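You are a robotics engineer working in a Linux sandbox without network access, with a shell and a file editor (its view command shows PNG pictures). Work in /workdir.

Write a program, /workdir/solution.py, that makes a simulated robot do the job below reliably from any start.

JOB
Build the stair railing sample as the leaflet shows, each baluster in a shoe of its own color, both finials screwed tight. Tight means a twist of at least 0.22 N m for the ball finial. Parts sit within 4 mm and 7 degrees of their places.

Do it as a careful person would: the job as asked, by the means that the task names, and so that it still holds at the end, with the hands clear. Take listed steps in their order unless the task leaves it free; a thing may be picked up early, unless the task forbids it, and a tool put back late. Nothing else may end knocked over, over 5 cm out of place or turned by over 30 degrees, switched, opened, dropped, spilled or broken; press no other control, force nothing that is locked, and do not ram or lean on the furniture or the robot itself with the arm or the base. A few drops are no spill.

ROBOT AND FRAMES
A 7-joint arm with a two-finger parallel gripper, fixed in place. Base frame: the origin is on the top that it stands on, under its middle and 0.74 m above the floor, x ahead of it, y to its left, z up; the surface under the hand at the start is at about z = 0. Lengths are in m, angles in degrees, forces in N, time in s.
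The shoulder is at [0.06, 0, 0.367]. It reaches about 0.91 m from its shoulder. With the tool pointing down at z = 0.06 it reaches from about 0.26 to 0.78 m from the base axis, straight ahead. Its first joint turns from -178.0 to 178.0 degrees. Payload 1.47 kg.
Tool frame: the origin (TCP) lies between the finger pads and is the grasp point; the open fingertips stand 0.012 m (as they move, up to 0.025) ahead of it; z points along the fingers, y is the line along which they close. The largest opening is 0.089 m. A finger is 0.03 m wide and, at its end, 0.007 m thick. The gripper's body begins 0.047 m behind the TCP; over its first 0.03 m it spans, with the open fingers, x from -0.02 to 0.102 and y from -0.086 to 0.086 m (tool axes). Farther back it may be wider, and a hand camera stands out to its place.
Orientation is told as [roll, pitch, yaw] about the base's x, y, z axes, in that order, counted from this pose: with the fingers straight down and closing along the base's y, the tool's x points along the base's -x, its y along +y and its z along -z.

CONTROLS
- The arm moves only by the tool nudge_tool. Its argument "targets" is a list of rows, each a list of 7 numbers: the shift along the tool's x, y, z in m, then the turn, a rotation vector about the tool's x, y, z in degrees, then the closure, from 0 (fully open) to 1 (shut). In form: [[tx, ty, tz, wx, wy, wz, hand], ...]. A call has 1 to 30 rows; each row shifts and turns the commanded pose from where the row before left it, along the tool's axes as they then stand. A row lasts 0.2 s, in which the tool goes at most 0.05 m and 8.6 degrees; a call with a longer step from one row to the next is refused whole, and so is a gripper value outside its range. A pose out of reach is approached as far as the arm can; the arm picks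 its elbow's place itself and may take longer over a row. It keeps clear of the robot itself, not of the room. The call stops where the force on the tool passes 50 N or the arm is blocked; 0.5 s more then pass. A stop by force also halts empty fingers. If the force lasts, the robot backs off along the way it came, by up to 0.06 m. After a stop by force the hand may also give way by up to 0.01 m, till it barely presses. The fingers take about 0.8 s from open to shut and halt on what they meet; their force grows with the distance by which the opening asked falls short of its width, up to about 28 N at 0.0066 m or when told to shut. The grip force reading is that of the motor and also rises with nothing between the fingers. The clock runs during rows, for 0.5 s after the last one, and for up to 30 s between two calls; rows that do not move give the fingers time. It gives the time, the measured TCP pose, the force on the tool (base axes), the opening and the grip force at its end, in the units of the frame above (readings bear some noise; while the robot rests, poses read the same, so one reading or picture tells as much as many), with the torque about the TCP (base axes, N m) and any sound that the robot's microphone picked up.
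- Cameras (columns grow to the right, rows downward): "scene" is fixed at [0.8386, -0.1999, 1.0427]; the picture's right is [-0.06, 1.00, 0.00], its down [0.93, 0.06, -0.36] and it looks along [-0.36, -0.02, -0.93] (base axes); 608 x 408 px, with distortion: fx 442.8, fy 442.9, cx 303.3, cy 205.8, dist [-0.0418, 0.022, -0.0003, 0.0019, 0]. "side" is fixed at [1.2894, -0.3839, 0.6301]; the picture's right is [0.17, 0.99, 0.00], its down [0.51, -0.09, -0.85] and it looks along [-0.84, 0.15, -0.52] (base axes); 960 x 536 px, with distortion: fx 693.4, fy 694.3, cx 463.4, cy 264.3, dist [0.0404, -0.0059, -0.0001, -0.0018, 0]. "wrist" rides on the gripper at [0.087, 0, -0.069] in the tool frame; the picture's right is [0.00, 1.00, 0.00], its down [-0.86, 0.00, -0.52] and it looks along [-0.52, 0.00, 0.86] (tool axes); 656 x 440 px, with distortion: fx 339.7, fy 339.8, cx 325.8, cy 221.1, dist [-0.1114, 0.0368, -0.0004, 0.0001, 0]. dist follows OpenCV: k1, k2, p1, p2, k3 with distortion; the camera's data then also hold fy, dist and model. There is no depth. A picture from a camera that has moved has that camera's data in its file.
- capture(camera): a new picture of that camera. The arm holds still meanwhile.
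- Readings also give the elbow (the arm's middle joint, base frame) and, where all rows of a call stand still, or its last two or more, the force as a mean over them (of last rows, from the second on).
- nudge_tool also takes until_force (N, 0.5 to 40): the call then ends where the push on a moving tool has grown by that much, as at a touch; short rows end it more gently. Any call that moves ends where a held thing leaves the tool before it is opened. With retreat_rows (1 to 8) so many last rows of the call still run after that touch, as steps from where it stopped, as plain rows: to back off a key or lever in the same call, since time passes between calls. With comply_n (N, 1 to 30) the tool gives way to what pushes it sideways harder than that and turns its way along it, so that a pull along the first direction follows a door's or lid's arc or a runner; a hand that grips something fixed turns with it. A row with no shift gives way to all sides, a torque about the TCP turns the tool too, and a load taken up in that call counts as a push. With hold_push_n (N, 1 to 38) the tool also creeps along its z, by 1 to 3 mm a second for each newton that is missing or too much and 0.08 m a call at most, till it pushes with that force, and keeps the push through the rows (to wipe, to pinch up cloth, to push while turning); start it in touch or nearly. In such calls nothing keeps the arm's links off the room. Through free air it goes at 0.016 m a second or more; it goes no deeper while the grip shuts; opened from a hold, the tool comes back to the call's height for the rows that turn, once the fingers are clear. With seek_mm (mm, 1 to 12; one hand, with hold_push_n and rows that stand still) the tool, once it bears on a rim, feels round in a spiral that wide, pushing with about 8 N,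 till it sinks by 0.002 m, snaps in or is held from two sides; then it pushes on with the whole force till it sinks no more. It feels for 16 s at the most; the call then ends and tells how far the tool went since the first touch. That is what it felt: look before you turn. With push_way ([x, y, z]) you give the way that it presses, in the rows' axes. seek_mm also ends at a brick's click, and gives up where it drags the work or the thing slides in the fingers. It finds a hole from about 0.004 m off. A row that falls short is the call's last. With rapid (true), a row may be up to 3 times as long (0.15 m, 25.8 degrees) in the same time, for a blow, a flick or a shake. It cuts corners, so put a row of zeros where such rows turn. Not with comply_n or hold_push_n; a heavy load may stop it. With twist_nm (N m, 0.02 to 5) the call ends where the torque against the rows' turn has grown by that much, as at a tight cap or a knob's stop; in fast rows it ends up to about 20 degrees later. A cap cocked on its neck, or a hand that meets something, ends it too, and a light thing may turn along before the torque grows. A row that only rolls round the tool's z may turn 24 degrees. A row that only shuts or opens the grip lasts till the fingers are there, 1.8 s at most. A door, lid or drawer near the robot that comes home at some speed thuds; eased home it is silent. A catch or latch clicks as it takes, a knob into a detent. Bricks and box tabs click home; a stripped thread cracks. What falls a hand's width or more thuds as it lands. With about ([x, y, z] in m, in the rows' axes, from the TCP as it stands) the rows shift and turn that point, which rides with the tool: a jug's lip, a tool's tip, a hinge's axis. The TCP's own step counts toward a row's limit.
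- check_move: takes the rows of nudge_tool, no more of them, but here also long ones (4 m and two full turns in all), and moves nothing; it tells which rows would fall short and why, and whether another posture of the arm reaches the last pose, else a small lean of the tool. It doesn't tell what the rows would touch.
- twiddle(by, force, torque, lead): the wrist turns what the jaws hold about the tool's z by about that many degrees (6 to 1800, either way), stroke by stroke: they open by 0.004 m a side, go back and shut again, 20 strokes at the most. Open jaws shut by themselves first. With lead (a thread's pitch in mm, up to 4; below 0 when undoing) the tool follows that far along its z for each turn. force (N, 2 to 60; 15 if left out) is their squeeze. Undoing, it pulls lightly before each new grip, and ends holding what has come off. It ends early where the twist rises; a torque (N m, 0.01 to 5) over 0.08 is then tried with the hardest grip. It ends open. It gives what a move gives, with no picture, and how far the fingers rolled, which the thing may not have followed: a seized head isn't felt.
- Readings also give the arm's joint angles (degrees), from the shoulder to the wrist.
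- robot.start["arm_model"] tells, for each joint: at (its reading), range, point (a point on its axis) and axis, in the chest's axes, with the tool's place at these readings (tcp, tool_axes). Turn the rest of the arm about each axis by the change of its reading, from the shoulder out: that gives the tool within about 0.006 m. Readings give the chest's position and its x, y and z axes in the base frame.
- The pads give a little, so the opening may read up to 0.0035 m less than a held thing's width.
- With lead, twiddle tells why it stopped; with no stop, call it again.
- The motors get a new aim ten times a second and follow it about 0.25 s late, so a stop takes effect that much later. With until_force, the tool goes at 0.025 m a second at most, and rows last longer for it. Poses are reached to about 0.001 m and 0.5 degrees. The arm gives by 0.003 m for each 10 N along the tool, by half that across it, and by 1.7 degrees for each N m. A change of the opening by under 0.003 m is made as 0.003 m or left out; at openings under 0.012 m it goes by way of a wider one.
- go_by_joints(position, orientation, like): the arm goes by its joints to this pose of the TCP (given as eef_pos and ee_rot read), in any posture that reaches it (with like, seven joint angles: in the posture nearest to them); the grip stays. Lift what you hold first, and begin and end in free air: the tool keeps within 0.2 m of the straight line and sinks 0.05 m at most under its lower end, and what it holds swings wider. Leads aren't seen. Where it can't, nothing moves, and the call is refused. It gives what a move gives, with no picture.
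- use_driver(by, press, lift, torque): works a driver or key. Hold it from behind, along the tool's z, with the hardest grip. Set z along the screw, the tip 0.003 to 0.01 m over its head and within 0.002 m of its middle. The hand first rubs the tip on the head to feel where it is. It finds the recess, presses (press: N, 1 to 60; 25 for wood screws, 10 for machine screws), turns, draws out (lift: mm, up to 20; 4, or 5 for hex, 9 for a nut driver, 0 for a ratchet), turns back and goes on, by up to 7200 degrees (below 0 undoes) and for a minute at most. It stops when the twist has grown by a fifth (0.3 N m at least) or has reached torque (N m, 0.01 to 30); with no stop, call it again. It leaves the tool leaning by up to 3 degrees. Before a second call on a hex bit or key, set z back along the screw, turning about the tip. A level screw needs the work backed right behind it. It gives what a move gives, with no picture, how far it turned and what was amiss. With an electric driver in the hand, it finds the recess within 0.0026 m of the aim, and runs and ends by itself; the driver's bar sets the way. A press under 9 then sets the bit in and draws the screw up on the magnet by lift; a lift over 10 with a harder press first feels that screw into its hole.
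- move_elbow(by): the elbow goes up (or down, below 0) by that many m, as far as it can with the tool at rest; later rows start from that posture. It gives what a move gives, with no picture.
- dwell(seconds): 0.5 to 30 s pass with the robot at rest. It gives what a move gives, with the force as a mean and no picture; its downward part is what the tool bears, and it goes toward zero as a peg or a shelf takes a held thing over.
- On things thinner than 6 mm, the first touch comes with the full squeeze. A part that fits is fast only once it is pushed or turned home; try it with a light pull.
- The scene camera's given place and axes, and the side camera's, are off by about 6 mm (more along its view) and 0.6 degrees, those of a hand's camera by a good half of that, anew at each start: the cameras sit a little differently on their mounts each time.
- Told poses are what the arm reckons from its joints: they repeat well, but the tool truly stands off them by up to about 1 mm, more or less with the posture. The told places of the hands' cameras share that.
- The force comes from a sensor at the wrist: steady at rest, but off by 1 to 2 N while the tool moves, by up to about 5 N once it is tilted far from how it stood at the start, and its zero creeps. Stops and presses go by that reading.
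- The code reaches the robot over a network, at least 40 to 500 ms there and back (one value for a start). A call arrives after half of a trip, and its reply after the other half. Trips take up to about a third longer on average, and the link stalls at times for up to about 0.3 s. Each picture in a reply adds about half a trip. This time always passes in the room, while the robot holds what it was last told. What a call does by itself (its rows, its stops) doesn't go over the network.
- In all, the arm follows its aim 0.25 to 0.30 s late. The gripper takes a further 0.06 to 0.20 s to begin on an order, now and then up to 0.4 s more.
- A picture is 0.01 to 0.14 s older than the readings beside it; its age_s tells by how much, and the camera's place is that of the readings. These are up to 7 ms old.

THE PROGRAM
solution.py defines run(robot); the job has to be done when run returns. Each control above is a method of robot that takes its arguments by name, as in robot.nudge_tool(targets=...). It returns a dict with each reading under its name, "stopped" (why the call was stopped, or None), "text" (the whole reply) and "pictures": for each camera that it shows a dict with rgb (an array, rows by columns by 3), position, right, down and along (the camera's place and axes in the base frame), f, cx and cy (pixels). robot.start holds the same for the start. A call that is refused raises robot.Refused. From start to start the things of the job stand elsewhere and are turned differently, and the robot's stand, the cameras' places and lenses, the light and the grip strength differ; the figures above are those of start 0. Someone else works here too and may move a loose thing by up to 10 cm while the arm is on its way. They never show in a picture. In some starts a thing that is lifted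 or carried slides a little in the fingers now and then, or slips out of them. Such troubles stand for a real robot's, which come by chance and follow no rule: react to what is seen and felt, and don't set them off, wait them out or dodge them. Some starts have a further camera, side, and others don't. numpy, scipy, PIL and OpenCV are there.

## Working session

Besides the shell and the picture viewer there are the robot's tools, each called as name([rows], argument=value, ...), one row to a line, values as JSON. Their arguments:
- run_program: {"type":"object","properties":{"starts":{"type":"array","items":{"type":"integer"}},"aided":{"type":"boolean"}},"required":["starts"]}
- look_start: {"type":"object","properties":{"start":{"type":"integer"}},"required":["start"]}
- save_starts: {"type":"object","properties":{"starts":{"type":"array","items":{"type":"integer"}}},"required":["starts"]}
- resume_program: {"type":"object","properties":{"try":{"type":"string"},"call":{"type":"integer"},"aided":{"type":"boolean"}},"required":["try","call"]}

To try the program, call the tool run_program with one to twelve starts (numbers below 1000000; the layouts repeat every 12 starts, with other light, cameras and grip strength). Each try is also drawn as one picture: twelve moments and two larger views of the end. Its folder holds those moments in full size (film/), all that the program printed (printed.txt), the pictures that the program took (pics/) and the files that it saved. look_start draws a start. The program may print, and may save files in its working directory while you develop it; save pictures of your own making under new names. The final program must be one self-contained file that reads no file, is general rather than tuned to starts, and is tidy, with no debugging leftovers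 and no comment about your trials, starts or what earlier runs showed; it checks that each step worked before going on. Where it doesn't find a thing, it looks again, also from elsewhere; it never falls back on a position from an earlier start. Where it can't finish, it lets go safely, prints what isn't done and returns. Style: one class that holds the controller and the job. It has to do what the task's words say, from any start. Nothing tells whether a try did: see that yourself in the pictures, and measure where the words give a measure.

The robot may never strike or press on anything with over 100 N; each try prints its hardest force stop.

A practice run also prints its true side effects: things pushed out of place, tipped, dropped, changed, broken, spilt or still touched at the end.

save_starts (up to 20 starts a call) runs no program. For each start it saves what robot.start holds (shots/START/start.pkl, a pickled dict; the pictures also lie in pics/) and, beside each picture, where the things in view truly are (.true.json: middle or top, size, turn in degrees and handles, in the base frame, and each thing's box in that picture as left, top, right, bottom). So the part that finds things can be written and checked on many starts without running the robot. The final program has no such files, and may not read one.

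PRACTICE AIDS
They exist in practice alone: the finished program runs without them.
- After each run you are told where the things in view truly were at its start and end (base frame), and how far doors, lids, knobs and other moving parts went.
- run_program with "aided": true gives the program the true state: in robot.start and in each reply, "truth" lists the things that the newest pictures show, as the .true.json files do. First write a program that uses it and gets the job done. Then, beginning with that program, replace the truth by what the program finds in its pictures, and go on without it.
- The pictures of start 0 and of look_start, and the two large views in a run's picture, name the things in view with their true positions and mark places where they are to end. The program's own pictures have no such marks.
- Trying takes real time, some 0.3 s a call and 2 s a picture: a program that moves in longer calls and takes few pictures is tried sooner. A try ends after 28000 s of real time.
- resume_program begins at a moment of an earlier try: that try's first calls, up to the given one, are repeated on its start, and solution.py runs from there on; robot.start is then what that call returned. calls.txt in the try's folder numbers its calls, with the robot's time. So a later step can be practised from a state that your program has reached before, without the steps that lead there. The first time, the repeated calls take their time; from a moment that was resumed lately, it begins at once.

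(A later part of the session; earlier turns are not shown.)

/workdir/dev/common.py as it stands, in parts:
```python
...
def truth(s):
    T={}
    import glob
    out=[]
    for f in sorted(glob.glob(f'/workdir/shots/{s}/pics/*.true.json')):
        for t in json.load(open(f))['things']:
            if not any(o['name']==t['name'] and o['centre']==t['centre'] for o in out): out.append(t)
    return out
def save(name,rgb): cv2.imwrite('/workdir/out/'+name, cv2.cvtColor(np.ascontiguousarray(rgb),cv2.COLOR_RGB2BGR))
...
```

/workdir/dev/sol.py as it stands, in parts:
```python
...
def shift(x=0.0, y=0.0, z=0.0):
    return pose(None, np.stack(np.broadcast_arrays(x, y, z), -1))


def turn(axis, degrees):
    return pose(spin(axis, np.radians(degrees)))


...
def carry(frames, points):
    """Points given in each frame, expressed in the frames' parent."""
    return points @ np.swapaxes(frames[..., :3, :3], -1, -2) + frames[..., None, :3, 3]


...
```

```bash
cd /workdir; ls; ls dev dev/parts runs; cat dev/parts/*.py; cat dev/common.py; cat dev/explib.py
```

```text
dev
out
pics
runs
shots
solution.py
start0
dev:
__pycache__
build.sh
common.py
explib.py
kin0.py
m1.py
m2.py
m3.py
m4.py
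parts
sol.py
t1.py
t2.py
t3.py
t4.py
x2.pkl

dev/parts:
00_head.py
10_geom.py
20_kin.py

runs:
002_start0
003_start10
004_start2
005_start10
006_start10
"""Builds the stair railing sample: shoes, balusters, handrail and finials, in the leaflet's order.

Everything is found by fitting the parts' known shapes to camera pictures. The arm's postures and
ways are planned against a box model of what was found, and every step is checked by sight or touch.
"""
import cv2
import numpy as np
from numpy.linalg import inv, norm
from scipy.spatial.transform import Rotation


# ---------------------------------------------------------------- poses

EX, EY, EZ = np.eye(3)


def pose(rotation=None, position=(0, 0, 0)):
    """4 x 4 pose, or a stack of them."""
    rotation = np.eye(3) if rotation is None else np.asarray(rotation)
    position = np.asarray(position, float)
    out = np.zeros(np.broadcast_shapes(rotation.shape[:-2], position.shape[:-1]) + (4, 4))
    out[..., :3, :3], out[..., :3, 3], out[..., 3, 3] = rotation, position, 1
    return out


def spin(axis, angle):
    """Rotation matrices about axis 0, 1 or 2 (radians)."""
    angle = np.asarray(angle, float)
    out = np.zeros(angle.shape + (3, 3))
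    i, j = (axis + 1) % 3, (axis + 2) % 3
    out[..., axis, axis] = 1
    out[..., i, i] = out[..., j, j] = np.cos(angle)
    out[..., j, i] = np.sin(angle)
    out[..., i, j] = -np.sin(angle)
    return out


def shift(x=0.0, y=0.0, z=0.0):
    return pose(None, np.stack(np.broadcast_arrays(x, y, z), -1))


def turn(axis, degrees):
    return pose(spin(axis, np.radians(degrees)))


def twist(vector):
    """Pose from a shift and a rotation vector."""
    return pose(Rotation.from_rotvec(vector[3:]).as_matrix(), vector[:3])


def untwist(frame):
    return np.r_[frame[:3, 3], Rotation.from_matrix(frame[:3, :3]).as_rotvec()]


def carry(frames, points):
    """Points given in each frame, expressed in the frames' parent."""
    return points @ np.swapaxes(frames[..., :3, :3], -1, -2) + frames[..., None, :3, 3]


def blend(a, b, share):
    return pose(a[:3, :3] @ Rotation.from_rotvec(untwist(inv(a) @ b)[3:] * share).as_matrix(),
                a[:3, 3] + share * (b[:3, 3] - a[:3, 3]))


def gap(a, b):
    """Distance (m) and angle (degrees) between two poses."""
    step = untwist(inv(a) @ b)
    return norm(step[:3]), np.degrees(norm(step[3:]))


def heading(frame, axis=0):
    return np.degrees(np.arctan2(frame[1, axis], frame[0, axis]))


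def unit(vectors):
    return vectors / np.maximum(norm(vectors, axis=-1, keepdims=True), 1e-12)


def grid(*axes):
    return np.stack(np.meshgrid(*axes, indexing="ij"), -1).reshape(-1, len(axes))


# ---------------------------------------------------------------- the arm

DOWN = turn(1, 180)
SHOULDER = np.array([0.06, 0.0, 0.367])
UPPER_ARM = np.array([0.0525, 0.0, 0.293])
FOREARM = np.array([-0.0775, 0.0, 0.3425])
WRIST_TO_TCP = np.array([-0.076, 0.0, 0.2468])
JOINT_RANGE = np.radians([[-175, 175], [-116, 118], [-175, 175], [-3, 181],
                          [-175, 175], [-95, 178], [-175, 175]])


def forward(joints):
    """Tool poses and the frames of the seven links for a stack of postures."""
    rotation, origin, links = np.eye(3), SHOULDER, []
    for i, offset in enumerate((0, 0, 0, UPPER_ARM, FOREARM, 0, WRIST_TO_TCP)):
        if np.ndim(offset):
            origin = origin + rotation @ offset
        rotation = rotation @ spin(1 if i % 2 else 2, joints[..., i])
        links.append(pose(rotation, origin))
    return links[-1] @ turn(2, 180), links


def jacobian(links):
    """Tool velocity per joint rate; turns count with a lever of 0.3 m."""
    tcp = links[-1][..., :3, 3]
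    columns = []
    for i, link in enumerate(links):
        axis = link[..., :3, 1 if i % 2 else 2]
        columns.append(np.concatenate([np.cross(axis, tcp - link[..., :3, 3]), 0.3 * axis], -1))
    return np.stack(columns, -1)


def postures(tools, step=6.0):
    """All postures that reach each tool pose, sampled over the last joint: (pose index, joints)."""
    q7 = np.radians(np.arange(-168, 169, step))
    index = np.repeat(np.arange(len(tools)), 2 * len(q7))
    side = np.tile(np.repeat([1.0, -1.0], len(q7)), len(tools))
    q7 = np.tile(q7, 2 * len(tools))
    r6 = tools[index, :3, :3] @ spin(2, -q7 - np.pi)
    span = tools[index, :3, 3] - r6 @ WRIST_TO_TCP - SHOULDER
    upper, fore = norm(UPPER_ARM), norm(FOREARM)
    bend = ((span ** 2).sum(1) - upper ** 2 - fore ** 2) / (2 * upper * fore)
    q4 = np.arccos(np.clip(bend, -1, 1)) + np.arcsin(UPPER_ARM[0] / upper) - np.arcsin(FOREARM[0] / fore)
    seen = spin(1, -q4) @ UPPER_ARM + FOREARM
    y6 = r6[:, :, 1]
    flat = span - (span * y6).sum(1, keepdims=True) * y6
    cos = seen[:, 2] / np.maximum(norm(flat, axis=1), 1e-9)
    sin = side * np.sqrt(np.clip(1 - cos ** 2, 0, 1))
    z4 = cos[:, None] * unit(flat) + sin[:, None] * np.cross(y6, unit(flat))
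    x4 = (span - seen[:, 2:] * z4) / seen[:, :1]
    r4 = np.stack([x4, np.cross(z4, x4), z4], -1)
    r3, r56 = r4 @ spin(1, -q4), np.swapaxes(r4, 1, 2) @ r6
    joints = np.stack([np.arctan2(r3[:, 1, 2], r3[:, 0, 2]), np.arccos(np.clip(r3[:, 2, 2], -1, 1)),
                       np.arctan2(r3[:, 2, 1], -r3[:, 2, 0]), q4, np.arctan2(-r56[:, 0, 1], r56[:, 1, 1]),
                       np.arctan2(-r56[:, 2, 0], r56[:, 2, 2]), q7], 1)
    real = (np.abs(bend) < 1) & (np.abs(cos) < 1)
    joints, index = joints[real], index[real]
    mirrored = joints * [1, -1, 1, 1, 1, 1, 1]
    mirrored[:, [0, 2]] -= np.pi * np.sign(mirrored[:, [0, 2]])
    joints, index = np.vstack([joints, mirrored]), np.tile(index, 2)
    inside = joint_margin(joints) > np.radians(6)
    return index[inside], joints[inside]


def joint_margin(joints):
    return np.minimum(joints - JOINT_RANGE[:, 0], JOINT_RANGE[:, 1] - joints).min(-1)


def follow(joints, tools, rounds=5):
    """The least joint change that brings each posture to its tool pose, and whether it gets there."""
    for _ in range(rounds):
        now, links = forward(joints)
        lean = 0.5 * np.cross(now[:, :3, :3], tools[:, :3, :3], axis=1).sum(2)
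        error = np.concatenate([tools[:, :3, 3] - now[:, :3, 3], 0.3 * lean], 1)
        rates = jacobian(links)
        back = np.swapaxes(rates, 1, 2)
        change = (back @ np.linalg.solve(rates @ back + 1e-5 * np.eye(6), error[..., None]))[..., 0]
        joints = joints + change / np.maximum(1, np.abs(change).max(1, keepdims=True) / 0.25)
    return joints, norm(error, axis=1) < 1e-3

import pickle, json, numpy as np, cv2
def load(s): return pickle.load(open(f'/workdir/shots/{s}/start.pkl','rb'))
def truth(s):
    T={}
    import glob
    out=[]
    for f in sorted(glob.glob(f'/workdir/shots/{s}/pics/*.true.json')):
        for t in json.load(open(f))['things']:
            if not any(o['name']==t['name'] and o['centre']==t['centre'] for o in out): out.append(t)
    return out
def save(name,rgb): cv2.imwrite('/workdir/out/'+name, cv2.cvtColor(np.ascontiguousarray(rgb),cv2.COLOR_RGB2BGR))
def proj(c,P):
    P=np.atleast_2d(P)-c['position']; R=np.array([c['right'],c['down'],c['along']]); X=P@R.T
    x=X[:,0]/X[:,2];y=X[:,1]/X[:,2];k1,k2,p1,p2,k3=c['dist'];r2=x*x+y*y;d=1+k1*r2+k2*r2*r2
    return np.c_[c['f']*(x*d+2*p1*x*y+p2*(r2+2*x*x))+c['cx'],c['fy']*(y*d+p1*(r2+2*y*y)+2*p2*x*y)+c['cy']]
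def rect(c,O,ex,ey,w,h,res,grid=0):
    """image of plane O+u*ex+v*ey, u in w=(a,b), v in h=(a,b)"""
    u=np.arange(w[0],w[1],res);v=np.arange(h[0],h[1],res);U,V=np.meshgrid(u,v)
    P=np.array(O)+U.reshape(-1,1)*ex+V.reshape(-1,1)*ey
    uv=proj(c,P).reshape(len(v),len(u),2).astype(np.float32)
    im=cv2.remap(c['rgb'],uv[...,0],uv[...,1],cv2.INTER_CUBIC)
    if grid:
        o=im.copy()
        for k in range(int(np.ceil(w[0]/grid)),int(w[1]/grid)+1):
            x=int(round((k*grid-w[0])/res));cv2.line(o,(x,0),(x,len(v)),(255,0,0) if k==0 else (0,255,255),1)
        for k in range(int(np.ceil(h[0]/grid)),int(h[1]/grid)+1):
            y=int(round((k*grid-h[0])/res));cv2.line(o,(0,y),(len(u),y),(255,0,0) if k==0 else (0,255,255),1)
        im=cv2.addWeighted(im,.7,o,.3,0)
        for k in range(int(np.ceil(w[0]/grid)),int(w[1]/grid)+1):
            if k%2==0: cv2.putText(im,'%g'%round(k*grid*1000,1),(int((k*grid-w[0])/res)-8,10),0,.35,(255,255,0),1)
        for k in range(int(np.ceil(h[0]/grid)),int(h[1]/grid)+1):
            if k%2==0: cv2.putText(im,'%g'%round(k*grid*1000,1),(0,int((k*grid-h[0])/res)+4),0,.35,(255,255,0),1)
    return im
def gam(im,g=.6): return (255*(im/255.)**g).astype(np.uint8)
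import numpy as np, pickle, time
from scipy.spatial.transform import Rotation as Rot
R0=np.diag([-1.,1,-1])
def rot(v): return Rot.from_rotvec(v).as_matrix()
def Rz(a): return rot([0,0,np.radians(a)])
def Ry(a): return rot([0,np.radians(a),0])
def Rx(a): return rot([np.radians(a),0,0])
def pose(R,p):
    T=np.eye(4);T[:3,:3]=R;T[:3,3]=p;return T
def down(yaw): return Rz(yaw)@R0
class Arm:
    def __init__(s,m):
        s.ax=np.array(m['axis'],float);s.ax/=np.linalg.norm(s.ax,axis=1)[:,None]
        s.pt=np.array(m['point'],float)+[0,0,.367];s.at=np.radians(m['at']);s.rng=np.radians(m['range'])
        u,_,v=np.linalg.svd(np.array(m['tool_axes']).T)
        s.M=pose(u@v,np.array(m['tcp'])+[0,0,.367])
    def fk(s,q):
        T=np.eye(4);P=[];A=[]
        for a,p,d in zip(s.ax,s.pt,q-s.at):
            P.append(T[:3,:3]@p+T[:3,3]);A.append(T[:3,:3]@a)
            R=rot(a*d);T=T@pose(R,p-R@p)
        return T@s.M,np.array(P),np.array(A)
    def ik(s,T,q,n=80):
        q=q.copy()
        for i in range(n):
            F,P,A=s.fk(q)
            e=np.r_[T[:3,3]-F[:3,3],.3*Rot.from_matrix(T[:3,:3]@F[:3,:3].T).as_rotvec()]
            if np.linalg.norm(e)<2e-4: return q
            J=np.vstack([np.cross(A,F[:3,3]-P).T,.3*A.T])
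            d=J.T@np.linalg.solve(J@J.T+1e-4*np.eye(6),e)
            d*=min(1,.3/np.abs(d).max())
            q=np.clip(q+d,s.rng[:,0],s.rng[:,1])
        return None
class Ex:
    def __init__(s,robot):
        s.r=robot;s.last=robot.start;s.hand=0.;s.log=[]
        s.arm=Arm(robot.start.get('arm_model') or pickle.load(open('/workdir/shots/0/start.pkl','rb'))['arm_model'])
    @property
    def T(s): return pose(Rot.from_euler('xyz',s.last['ee_rot'],degrees=True).as_matrix()@R0,s.last['eef_pos'])
    @property
    def q(s): return np.radians(s.last['joint angles'])
    def show(s,tag=''):
        l=s.last;print(tag,'t',l['time_s'],l['eef_pos'],l['ee_rot'],'F',l['contact_force'],'M',l['moment'],'op',l['opening'],l['finger_force'],'q',l['joint angles'],l['stopped'])
    def rows(s,T,step=.045,ang=8,frm=None):
        C=s.T if frm is None else frm
        w=Rot.from_matrix(C[:3,:3].T@T[:3,:3]).as_rotvec();d=T[:3,3]-C[:3,3]
        n=max(1,int(np.ceil(max(np.linalg.norm(d)/step,np.degrees(np.linalg.norm(w))/ang))))
        return [list((C[:3,:3]@rot(w*i/n)).T@d/n)+list(np.degrees(w/n))+[s.hand] for i in range(n)]
    def move(s,T,step=.045,ang=8,**k):
        rows=[[float(x) for x in r] for r in s.rows(T,step,ang)]
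        for i in range(0,len(rows),30):
            s.last=s.r.nudge_tool(targets=rows[i:i+30],**k)
            if s.last['stopped']: break
        return s.last
    def grip(s,h):
        s.hand=h;s.last=s.r.nudge_tool(targets=[[0,0,0,0,0,0,h]]);return s.last
    def go(s,T,q=None):
        e=Rot.from_matrix(T[:3,:3]@R0.T).as_euler('xyz',degrees=True)
        k={} if q is None else dict(like=[float(x) for x in np.degrees(q)])
        s.last=s.r.go_by_joints(position=[float(x) for x in T[:3,3]],orientation=[float(x) for x in e],**k);return s.last
    def cap(s,c='wrist',tag=''):
        r=s.r.capture(camera=c);p=dict(r['pictures'][c]);p['T']=s.T;p['tag']=tag;p['cam']=c;p['truth']=r.get('truth');s.log.append(p);return r
    def dump(s,name='log.pkl'): pickle.dump(s.log,open(name,'wb'))
CAM=pose(np.array([[0,1,0],[-.857,0,-.5157],[-.5157,0,.857]]).T,[.087,0,-.069])
def look(target,dist,yaw,tilt=0):
    """tool pose whose camera looks at target; tilt 0 = camera straight down"""
    R=Rz(yaw)@Ry(31.04-tilt)@R0
    al=R@CAM[:3,2];c=np.array(target)-al*dist
    return pose(R,c-R@CAM[:3,3])
```

```bash
cd /workdir; cat dev/m2.py; cat dev/t2.py; cat dev/t4.py; cat solution.py
```

```text
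from common import *
from explib import *
from scipy.optimize import least_squares
from scipy.ndimage import map_coordinates
import sys
def delta(d): return pose(rot(d[3:]),d[:3])
def camT(c): return pose(np.array([c['right'],c['down'],c['along']]).T,c['position'])
def pj(c,C,P):
    return proj(dict(c,position=C[:3,3],right=C[:3,0],down=C[:3,1],along=C[:3,2]),P)
def sq(h,z,cx=0,n=6,hy=None):
    hy=hy or h
    t=(np.arange(n)+.5)/n*1.6-.8;P=[];Q=[]
    for s in (-1,1):
        P+=[np.c_[cx+t*h,t*0+s*hy,t*0+z],np.c_[cx+t*0+s*h,t*hy,t*0+z]];Q+=[np.tile([1.,0,0],(n,1)),np.tile([0,1.,0],(n,1))]
    return np.vstack(P),np.vstack(Q)
def hits(c,uv,n,reach):
    if 'lab' not in c: c['lab']=cv2.GaussianBlur(c['rgb'].astype(np.float32),(0,0),.6)
    s=np.arange(-reach-1,reach+1.01,.25);t=np.c_[-n[:,1],n[:,0]];pr=0
    for k in (-1,0,1):
        g=((uv+k*t)[:,None]+s[None,:,None]*n[:,None]).astype(np.float32)
        pr=pr+cv2.remap(c['lab'],g[...,0],g[...,1],cv2.INTER_CUBIC)/3
    G=np.linalg.norm(pr[:,4:]-pr[:,:-4],axis=2);s=s[2:-2]
    pk=np.zeros_like(G);pk[:,1:-1]=np.where((G[:,1:-1]>=G[:,2:])&(G[:,1:-1]>=G[:,:-2]),G[:,1:-1],0)
    i=np.clip((pk*np.exp(-.5*(s/reach)**2)).argmax(1),1,len(s)-2);r=np.arange(len(i))
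    a,b,d=G[r,i-1],G[r,i],G[r,i+1];off=s[i]+.25*np.clip(.5*(a-d)/np.minimum(a-2*b+d,-1e-6),-1,1)
    ok=(uv[:,0]>8)&(uv[:,0]<648)&(uv[:,1]>8)&(uv[:,1]<432)&~((uv[:,1]>270)&(abs(abs(uv[:,0]-326)-190)<80))
    return uv+off[:,None]*n,np.clip(pk[r,i]/20,0,1)*ok
def fit(items,x0,sig,reaches=(12,8,5,3,2,2)):
    names=list(x0);x=np.array([x0[k] for k in names],float);xs=x.copy();S=np.array([sig[k] for k in names])
    def pts(x):
        d=dict(zip(names,x));dc=delta(np.array([d['c%d'%i] for i in range(6)]));o=[]
        for c,m in items:
            C=camT(c)@dc;P,Q,V=m(d,C[:3,3]);uv=pj(c,C,P);t=pj(c,C,P+Q*1e-4)-uv;t/=np.linalg.norm(t,axis=1)[:,None];o.append((uv,np.c_[-t[:,1],t[:,0]],V))
        return o
    for reach in reaches:
        H=[hits(c,uv,n,reach)+(n,V) for (c,m),(uv,n,V) in zip(items,pts(x))]
        def res(y): return np.concatenate([((uv-h)*n).sum(1)*w*V for (uv,_,_),(h,w,n,V) in zip(pts(y*S+xs),H)]+[y*.3])
        r=least_squares(res,(x-xs)/S,loss='cauchy',f_scale=reach/5,max_nfev=15);x=r.x*S+xs
    print('med res',np.median(abs(r.fun[r.fun!=0])))
    return dict(zip(names,x)),pts(x)
def W(d,k,z=0): return pose(rot([0,0,d[k+'a']]),[d[k+'x'],d[k+'y'],z])
def place(T,L):
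    P=np.vstack([l[0] for l in L]);Q=np.vstack([l[1] for l in L]);V=np.concatenate([l[2]*np.ones(len(l[0])) if len(l)>2 else np.ones(len(l[0])) for l in L])
    return P@T[:3,:3].T+T[:3,3],Q@T[:3,:3].T,V
def local(T,p): return T[:3,:3].T@(p-T[:3,3])
def rbox(c,h,r,cam,axes=(0,1,2),n=12):
    L=[];c=np.array(c);h=np.array(h);t=(np.arange(n)+.5)/n*1.8-.9
    for a in axes:
        b,e=(a+1)%3,(a+2)%3
        for sb in (-1,1):
            for se in (-1,1):
                o=c.copy();o[b]+=sb*(h[b]-r);o[e]+=se*(h[e]-r);v=(cam-o)[[b,e]];D=np.hypot(*v);th=np.arctan2(v[1],v[0])
                best=None
                for sg in (-1,1):
                    an=th+sg*np.arccos(np.clip(r/D,-1,1));nn=np.array([np.cos(an),np.sin(an)]);sc=min(nn[0]*sb,nn[1]*se)
                    if best is None or sc>best[0]: best=(sc,nn)
                o[[b,e]]+=r*best[1];P=np.tile(o,(n,1));P[:,a]+=t*(h[a]-r);L.append((P,np.tile(np.eye(3)[a],(n,1)),float(best[0]>=0)))
    return L
def tread(d,cam,full=False):
    T=W(d,'t');L=[];cl=local(T,cam)
    for i in range(4):
        x=(i-1.5)*d['pitch'];L+=[sq(d['pocket']/2,d['top'],x),sq(d['hole']/2,d['top']-d['depth'],x,4)]
    L+=[l+() if l[0][0,2]>.015 else (l[0],l[1],0.) for l in rbox([0,d['ty0'],d['top']/2],[d['tl']/2,d['tw']/2,d['top']/2],d['tr'],cl,(0,))]
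    if full:
      for s in (-1,1):
        L+=rbox([s*d['px'],0,d['ph']-.04],[d['pw']/2,d['pw']/2,.04],.002,cl,(2,),8)
        L+=[l if l[0][0,2]>.14 else (l[0],l[1],0.) for l in rbox([s*d['px'],0,d['ph']-.04],[d['pw']/2,d['pw']/2,.04],.002,cl,(0,1),5)]
        L+=rbox([s*d['px'],0,.175],[d['sd']/2,d['sd']/2,.019],d['sd']/2,cl,(2,),6)
    return place(T,L)
def shoe(d,cam):
    T=W(d,'s');cl=local(T,cam);L=[sq(d['mouth']/2,d['sh']),sq(d['stop']/2,d['sh']),sq(d['sw']/2,d['sm'])]
    P,Q=sq(d['sw']/2,0);n=np.where(abs(P[:,:2])>d['sw']/2-1e-5,np.sign(P[:,:2]),0);L.append((P,Q,1.*(((cl[:2]-P[:,:2])*n).sum(1)>.02)))
    P,Q=sq(d['sw']/2,d['sm']);L[2]=(P,Q,1.*((((cl[:2]-P[:,:2])*n).sum(1)*.85+(cl[2]-P[:,2])*.5)>0))
    L.append(sq(d['shole']/2,d['sh']-d['sch'])+(float(cl[2]>.1),))
    return place(T,L)
if __name__=='__main__':
    L=pickle.load(open('../runs/004_start2/log.pkl','rb'));D={l['tag']:l for l in L}
    x0=dict(tx=.457,ty=-.174,ta=np.radians(137.2),sx=.373,sy=.099,sa=np.radians(-49),pitch=.055,pocket=.031,hole=.0132,top=.03,depth=.003,tl=.35,tw=.11,tr=.006,ty0=0,px=.1425,pw=.042,ph=.152,sd=.008,mouth=.0165,stop=.0205,sh=.02,sw=.03,sm=.012,shole=.013,sch=.002,c0=0,c1=-.002,c2=0,c3=0,c4=0,c5=0)
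    sig={k:.003 for k in x0};sig.update(ta=.01,sa=.02,c3=.007,c4=.007,c5=.007,sh=1e-5,sw=1e-5)
    items=[(D[t],tread) for t in ('t0','t1','t3','t4','t5')]
    x,_=fit(items,x0,{k:(v if k[0]=='c' or k in('tx','ty','ta') else 1e-5) for k,v in sig.items()},(10,8,6,4))
    x,_=fit(items,x,sig,(4,3,2))
    items=[(D[t],lambda d,c:tread(d,c,True)) for t in ('t0','t1','t3','t4','t5','post','post2')]+[(D[t],shoe) for t in ('s0','s1','s2','s3')]
    x,pts=fit(items,x,sig,(6,4,3,2,2))
    print({k:round(float(v)*1000,2) for k,v in x.items()}); pickle.dump(x,open('x2.pkl','wb'))
    ims=[]
    for (c,m),(uv,n,V) in zip(items,pts):
        if c['tag'] not in ('t0','t3','t4','post','s1','s2'): continue
        im=cv2.resize(c['rgb'],None,fx=3,fy=3,interpolation=cv2.INTER_CUBIC)
        for p in uv[V>0]: 
            if abs(p).max()<3000: cv2.circle(im,tuple(((p+.5)*3-.5).round().astype(int).tolist()),1,(0,255,0),-1)
        ims.append(im[460:860,684:1284] if c['tag'] in('s1','s2','t4') else cv2.resize(im,(600,400),interpolation=cv2.INTER_AREA))
    save('a.png',np.vstack([np.hstack(ims[:3]),np.hstack(ims[3:])]))
from common import *
from sol import *
BALLS=[(1,0,0,0,.07),(1,0,.06,0,.065),(1,0,.05,.08,.065),(1,0,.015,.14,.06),(1,0,0,.19,.055),
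(2,.02,0,.25,.06),(2,.0525,0,.293,.065),
(3,0,-.055,0,.055),(3,-.04,-.045,.05,.055),(3,-.07,-.015,.1,.055),(3,-.0775,0,.15,.05),
(4,0,0,-.14,.048),(4,0,.025,-.095,.048),(4,0,.045,-.05,.045),(4,0,.04,0,.05),
(5,0,-.005,0,.055),(5,-.04,0,0,.055),(5,-.076,0,-.005,.05),(5,-.076,0,.045,.048)]
ims=[]
for s,cam in ((1,'scene'),(5,'scene'),(6,'scene'),(9,'scene'),(10,'scene'),(8,'side')):
    d=load(s);c=d['pictures'][cam];T,L=forward(np.radians(d['joint angles']));im=c['rgb'].copy()
    for l,x,y,z,r in BALLS:
        p=carry(L[l],np.array([[x,y,z]]));uv=proj(c,p)[0];D=(p[0]-c['position'])@c['along']
        cv2.circle(im,(int(uv[0]),int(uv[1])),int(c['f']*r/D),[(0,0,0),(255,0,0),(0,160,0),(0,0,255),(255,0,255),(0,200,200)][l],1)
    ims.append(cv2.resize(im[:,160:] if cam=='side' else im,(608,408)))
save('a.png',np.vstack([np.hstack(ims[:3]),np.hstack(ims[3:])]))
L=pickle.load(open('../runs/003_start10/log.pkl','rb'));D={l['tag']:l for l in L}
save('b.png',np.hstack([gam(D[t]['rgb'],.6)[200:,128:528] for t in ('closed','op 0.85','op 0.66','op 0.45')]))
from common import *
from sol import *
def tints(rgb):
    im=np.log(cv2.GaussianBlur(rgb.astype(np.float32),(0,0),.7)+6)
    f=np.dstack([im[...,0]-im[...,1],im[...,1]-im[...,2],im.mean(2)])
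    s=cv2.blur(f,(9,9))[::4,::4].reshape(-1,3);s=s[s[:,2]>np.median(s[:,2])-.45];w=s[:,0]+s[:,1]
    g=np.median(s[w<np.percentile(w,20)],0)
    return f-g,g
S={}
for s in range(48):
    d=load(s);c=d['pictures']['wrist'];f,g=tints(c['rgb'])
    for t in truth(s):
        T=shift(*t['centre'][:2])@turn(2,t['yaw']);n=t['name']
        if 'shoe' in n: P=[[.0115*np.cos(a),.0115*np.sin(a),.017] for a in np.arange(4)*np.pi/2]
        elif 'baluster' in n and 'rest' not in n: P=[[0,y,.022] for y in (-.06,-.03,0,.03,.06)]
        elif 'finial' in n: P=[[0,0,.02]]
        elif 'hand' in n: P=[[x,0,.028] for x in(-.1,0,.1)]
        elif 'tread' in n: P=[[x,y,.03] for x in(-.05,0,.05) for y in (-.035,.035)]
        else: continue
        L=[(n,P)]
        if 'tread' in n: L+=[('post',[[x,0,.13] for x in (-.142,.142)]),('floor',[[x,-.4,0] for x in (-.3,0,.3)]),('table',[[x,-.25,0] for x in (-.3,-.1,.1,.3)])]
        for n,P in L:
            W=carry(T,np.array(P,float));uv=proj(c,W);z=(W-c['position'])@c['along']
            for (u,v),zz,w in zip(uv,z,W):
                if 5<u<650 and 5<v<270 and zz/np.linalg.norm(w-c['position'])>.6: S.setdefault(n,[]).append(f[int(round(v)),int(round(u))])
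np.set_printoptions(precision=2,suppress=True,linewidth=200)
for n,v in S.items(): v=np.array(v);print('%-26s'%n,len(v),*[np.percentile(v[:,k],[5,25,50,75,95]) for k in range(3)])
import sys,os,time
sys.path.insert(0,'/workdir/dev')
from explib import *
import sol
def run(robot):
    e=Ex(robot)
    def go(T):
        i,Q=sol.postures(T[None]);ok=(sol.forward(Q)[1][3][:,2,3]>.55)&(Q[:,5]>.3);Q=Q[ok];q=Q[np.argmin(((Q-e.q)**2).sum(1))];e.go(T,q);e.show('go');print('   like',np.degrees(q).round(1).tolist())
    def mv(T,tag='',**k):
        e.move(T,**k);e.show(tag);print('   want', T[:3,3].round(4))
    def chk(T):
        C=e.T;w=Rot.from_matrix(C[:3,:3].T@T[:3,:3]).as_rotvec()
        r=robot.check_move(targets=[[float(x) for x in list(C[:3,:3].T@(T[:3,3]-C[:3,3]))+list(np.degrees(w))]+[e.hand]]);print('check',T[:3,3],r['text'])
    e.grip(1)
    c=np.array([.082,-.181,0]);u=Rz(49)@[1,0,0];v=Rz(49)@[0,1,0]
    p=c-u*.205
    T=pose(Rz(-131)@Ry(25)@R0,p-v*.04+[0,0,.3]);go(T)
    T[2,3]=.06;mv(T)
    T[2,3]=.042;mv(T,until_force=4)
    T[:3,3]+=u*.035;mv(T,'tread',step=.003,until_force=14)
    T=e.T;T[:3,3]-=u*.015;mv(T)
    T[2,3]=.3;mv(T)
    r=np.array([-.1645,-.4535,0]);u=Rz(12)@[1,0,0];v=Rz(12)@[0,1,0]
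    p=r-v*.054-u*.115
    T=pose(down(-78),p+[0,0,.25]);go(T)
    T[2,3]=.05;mv(T)
    T[2,3]=.028;mv(T,until_force=4)
    T[:3,3]+=u*.02;mv(T,'rest',step=.002,until_force=10)
    T[2,3]=.3;mv(T)
    e.cap('side')
    T=pose(down(-70),[.3,-.3,.33]);go(T)
    T=pose(down(0),[.35,.1,.3]);go(T)
    for p in ([.1,.2,.2],[.1,.2,.14],[.1,.2,.11],[.1,.2,.06],[.19,.2,.06]):
        chk(pose(down(-60),p))
    e.cap('side');e.dump()
```

View /workdir/start0/pics/000_side.png

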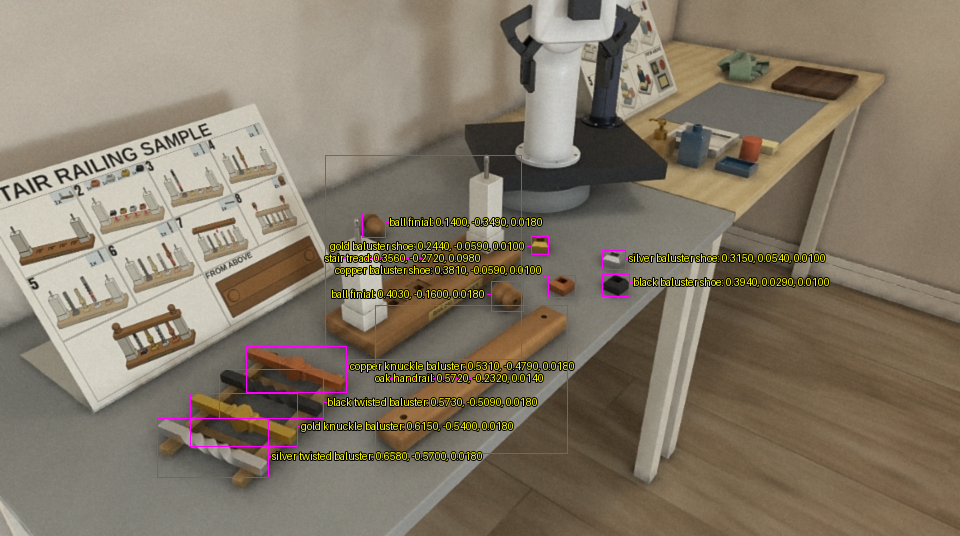

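View /workdir/start0/pics/000_scene.png

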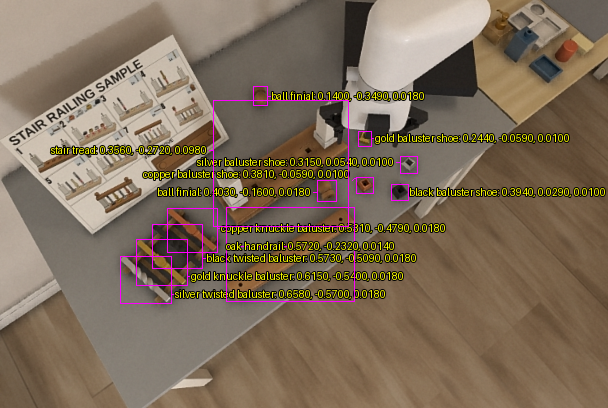

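```bash
cd /workdir/dev; cat > lay.py <<'E'
from common import *
from sol import *
ims=[]
for s in range(12):
    im=np.full((520,520,3),255,np.uint8)
    ts=truth(s);tr=[t for t in ts if 'tread' in t['name']][0]
    F=shift(*tr['centre'][:2])@turn(2,tr['yaw']);Fi=inv(F)
    def px(P): P=carry(Fi,np.c_[P,np.zeros(len(P))]);return np.c_[260+P[:,0]*420,300-P[:,1]*420].astype(np.int32)
    def box(c,yaw,h,col,th=-1):
        P=carry(shift(*c[:2])@turn(2,yaw),np.array([[-h[0],-h[1],0],[h[0],-h[1],0],[h[0],h[1],0],[-h[0],h[1],0]]))[:,:2]
        cv2.fillPoly(im,[px(P)],col) if th<0 else cv2.polylines(im,[px(P)],True,col,th)
    box(carry(F,np.array([[0,.07,0]]))[0],tr['yaw'],(.6,.35),(200,200,200),1)
    for t in ts:
        n=t['name'];col=(0,0,0) if 'black' in n else (220,180,0) if 'gold' in n else (150,150,170) if 'silver' in n else (220,90,30) if 'copper' in n else (170,130,90)
        box(t['centre'],t['yaw'],np.array(t['size'][:2])/2,col,1 if 'rest' in n or 'leaf' in n else -1)
    for x in(-.142,.142): box(carry(F,np.array([[x,0,0]]))[0],tr['yaw'],(.02,.02),(255,255,255))
    box([0,.04],0,(.14,.18),(0,0,255),2)
    c=px(np.array([[.06,0]]))[0];cv2.circle(im,tuple(c.tolist()),int(.063*420),(0,0,255),1);cv2.circle(im,tuple(c.tolist()),int(.72*420),(0,200,255),1)
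    cv2.putText(im,str(s),(5,25),0,.8,(255,0,0),2)
    ims.append(im[100:450])
    if s in (0,10): print([(t['name'],t['centre'],t['size'],t['yaw']) for t in ts])
save('a.png',np.vstack([np.hstack(ims[i:i+3]) for i in (0,3,6,9)]))
E
python lay.py
```

```text
[('black baluster shoe', [0.394, 0.029, 0.01], [0.03, 0.03, 0.02], -143.0), ('black twisted baluster', [0.573, -0.509, 0.018], [0.017, 0.017, 0.156], 144.0), ('gold baluster shoe', [0.244, -0.059, 0.01], [0.03, 0.03, 0.02], 163.0), ('gold knuckle baluster', [0.615, -0.54, 0.018], [0.023, 0.023, 0.156], 144.0), ('silver baluster shoe', [0.315, 0.054, 0.01], [0.03, 0.03, 0.02], -40.0), ('silver twisted baluster', [0.658, -0.57, 0.018], [0.017, 0.017, 0.156], 144.0), ('copper baluster shoe', [0.381, -0.059, 0.01], [0.03, 0.03, 0.02], -144.0), ('copper knuckle baluster', [0.531, -0.479, 0.018], [0.023, 0.023, 0.156], 144.0), ('oak handrail', [0.572, -0.232, 0.014], [0.34, 0.048, 0.028], -52.0), ('ball finial', [0.403, -0.16, 0.018], [0.036, 0.036, 0.047], 27.0), ('ball finial', [0.14, -0.349, 0.018], [0.036, 0.036, 0.047], -165.0), ('stair tread', [0.356, -0.272, 0.098], [0.35, 0.11, 0.195], 131.0)]Traceback (most recent call last):
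  File "/workdir/dev/lay.py", line 6, in <module>
    ts=truth(s);tr=[t for t in ts if 'tread' in t['name']][0]
                   ~~~~~~~~~~~~~~~~~~~~~~~~~~~~~~~~~~~~~~~^^^
IndexError: list index out of range
```

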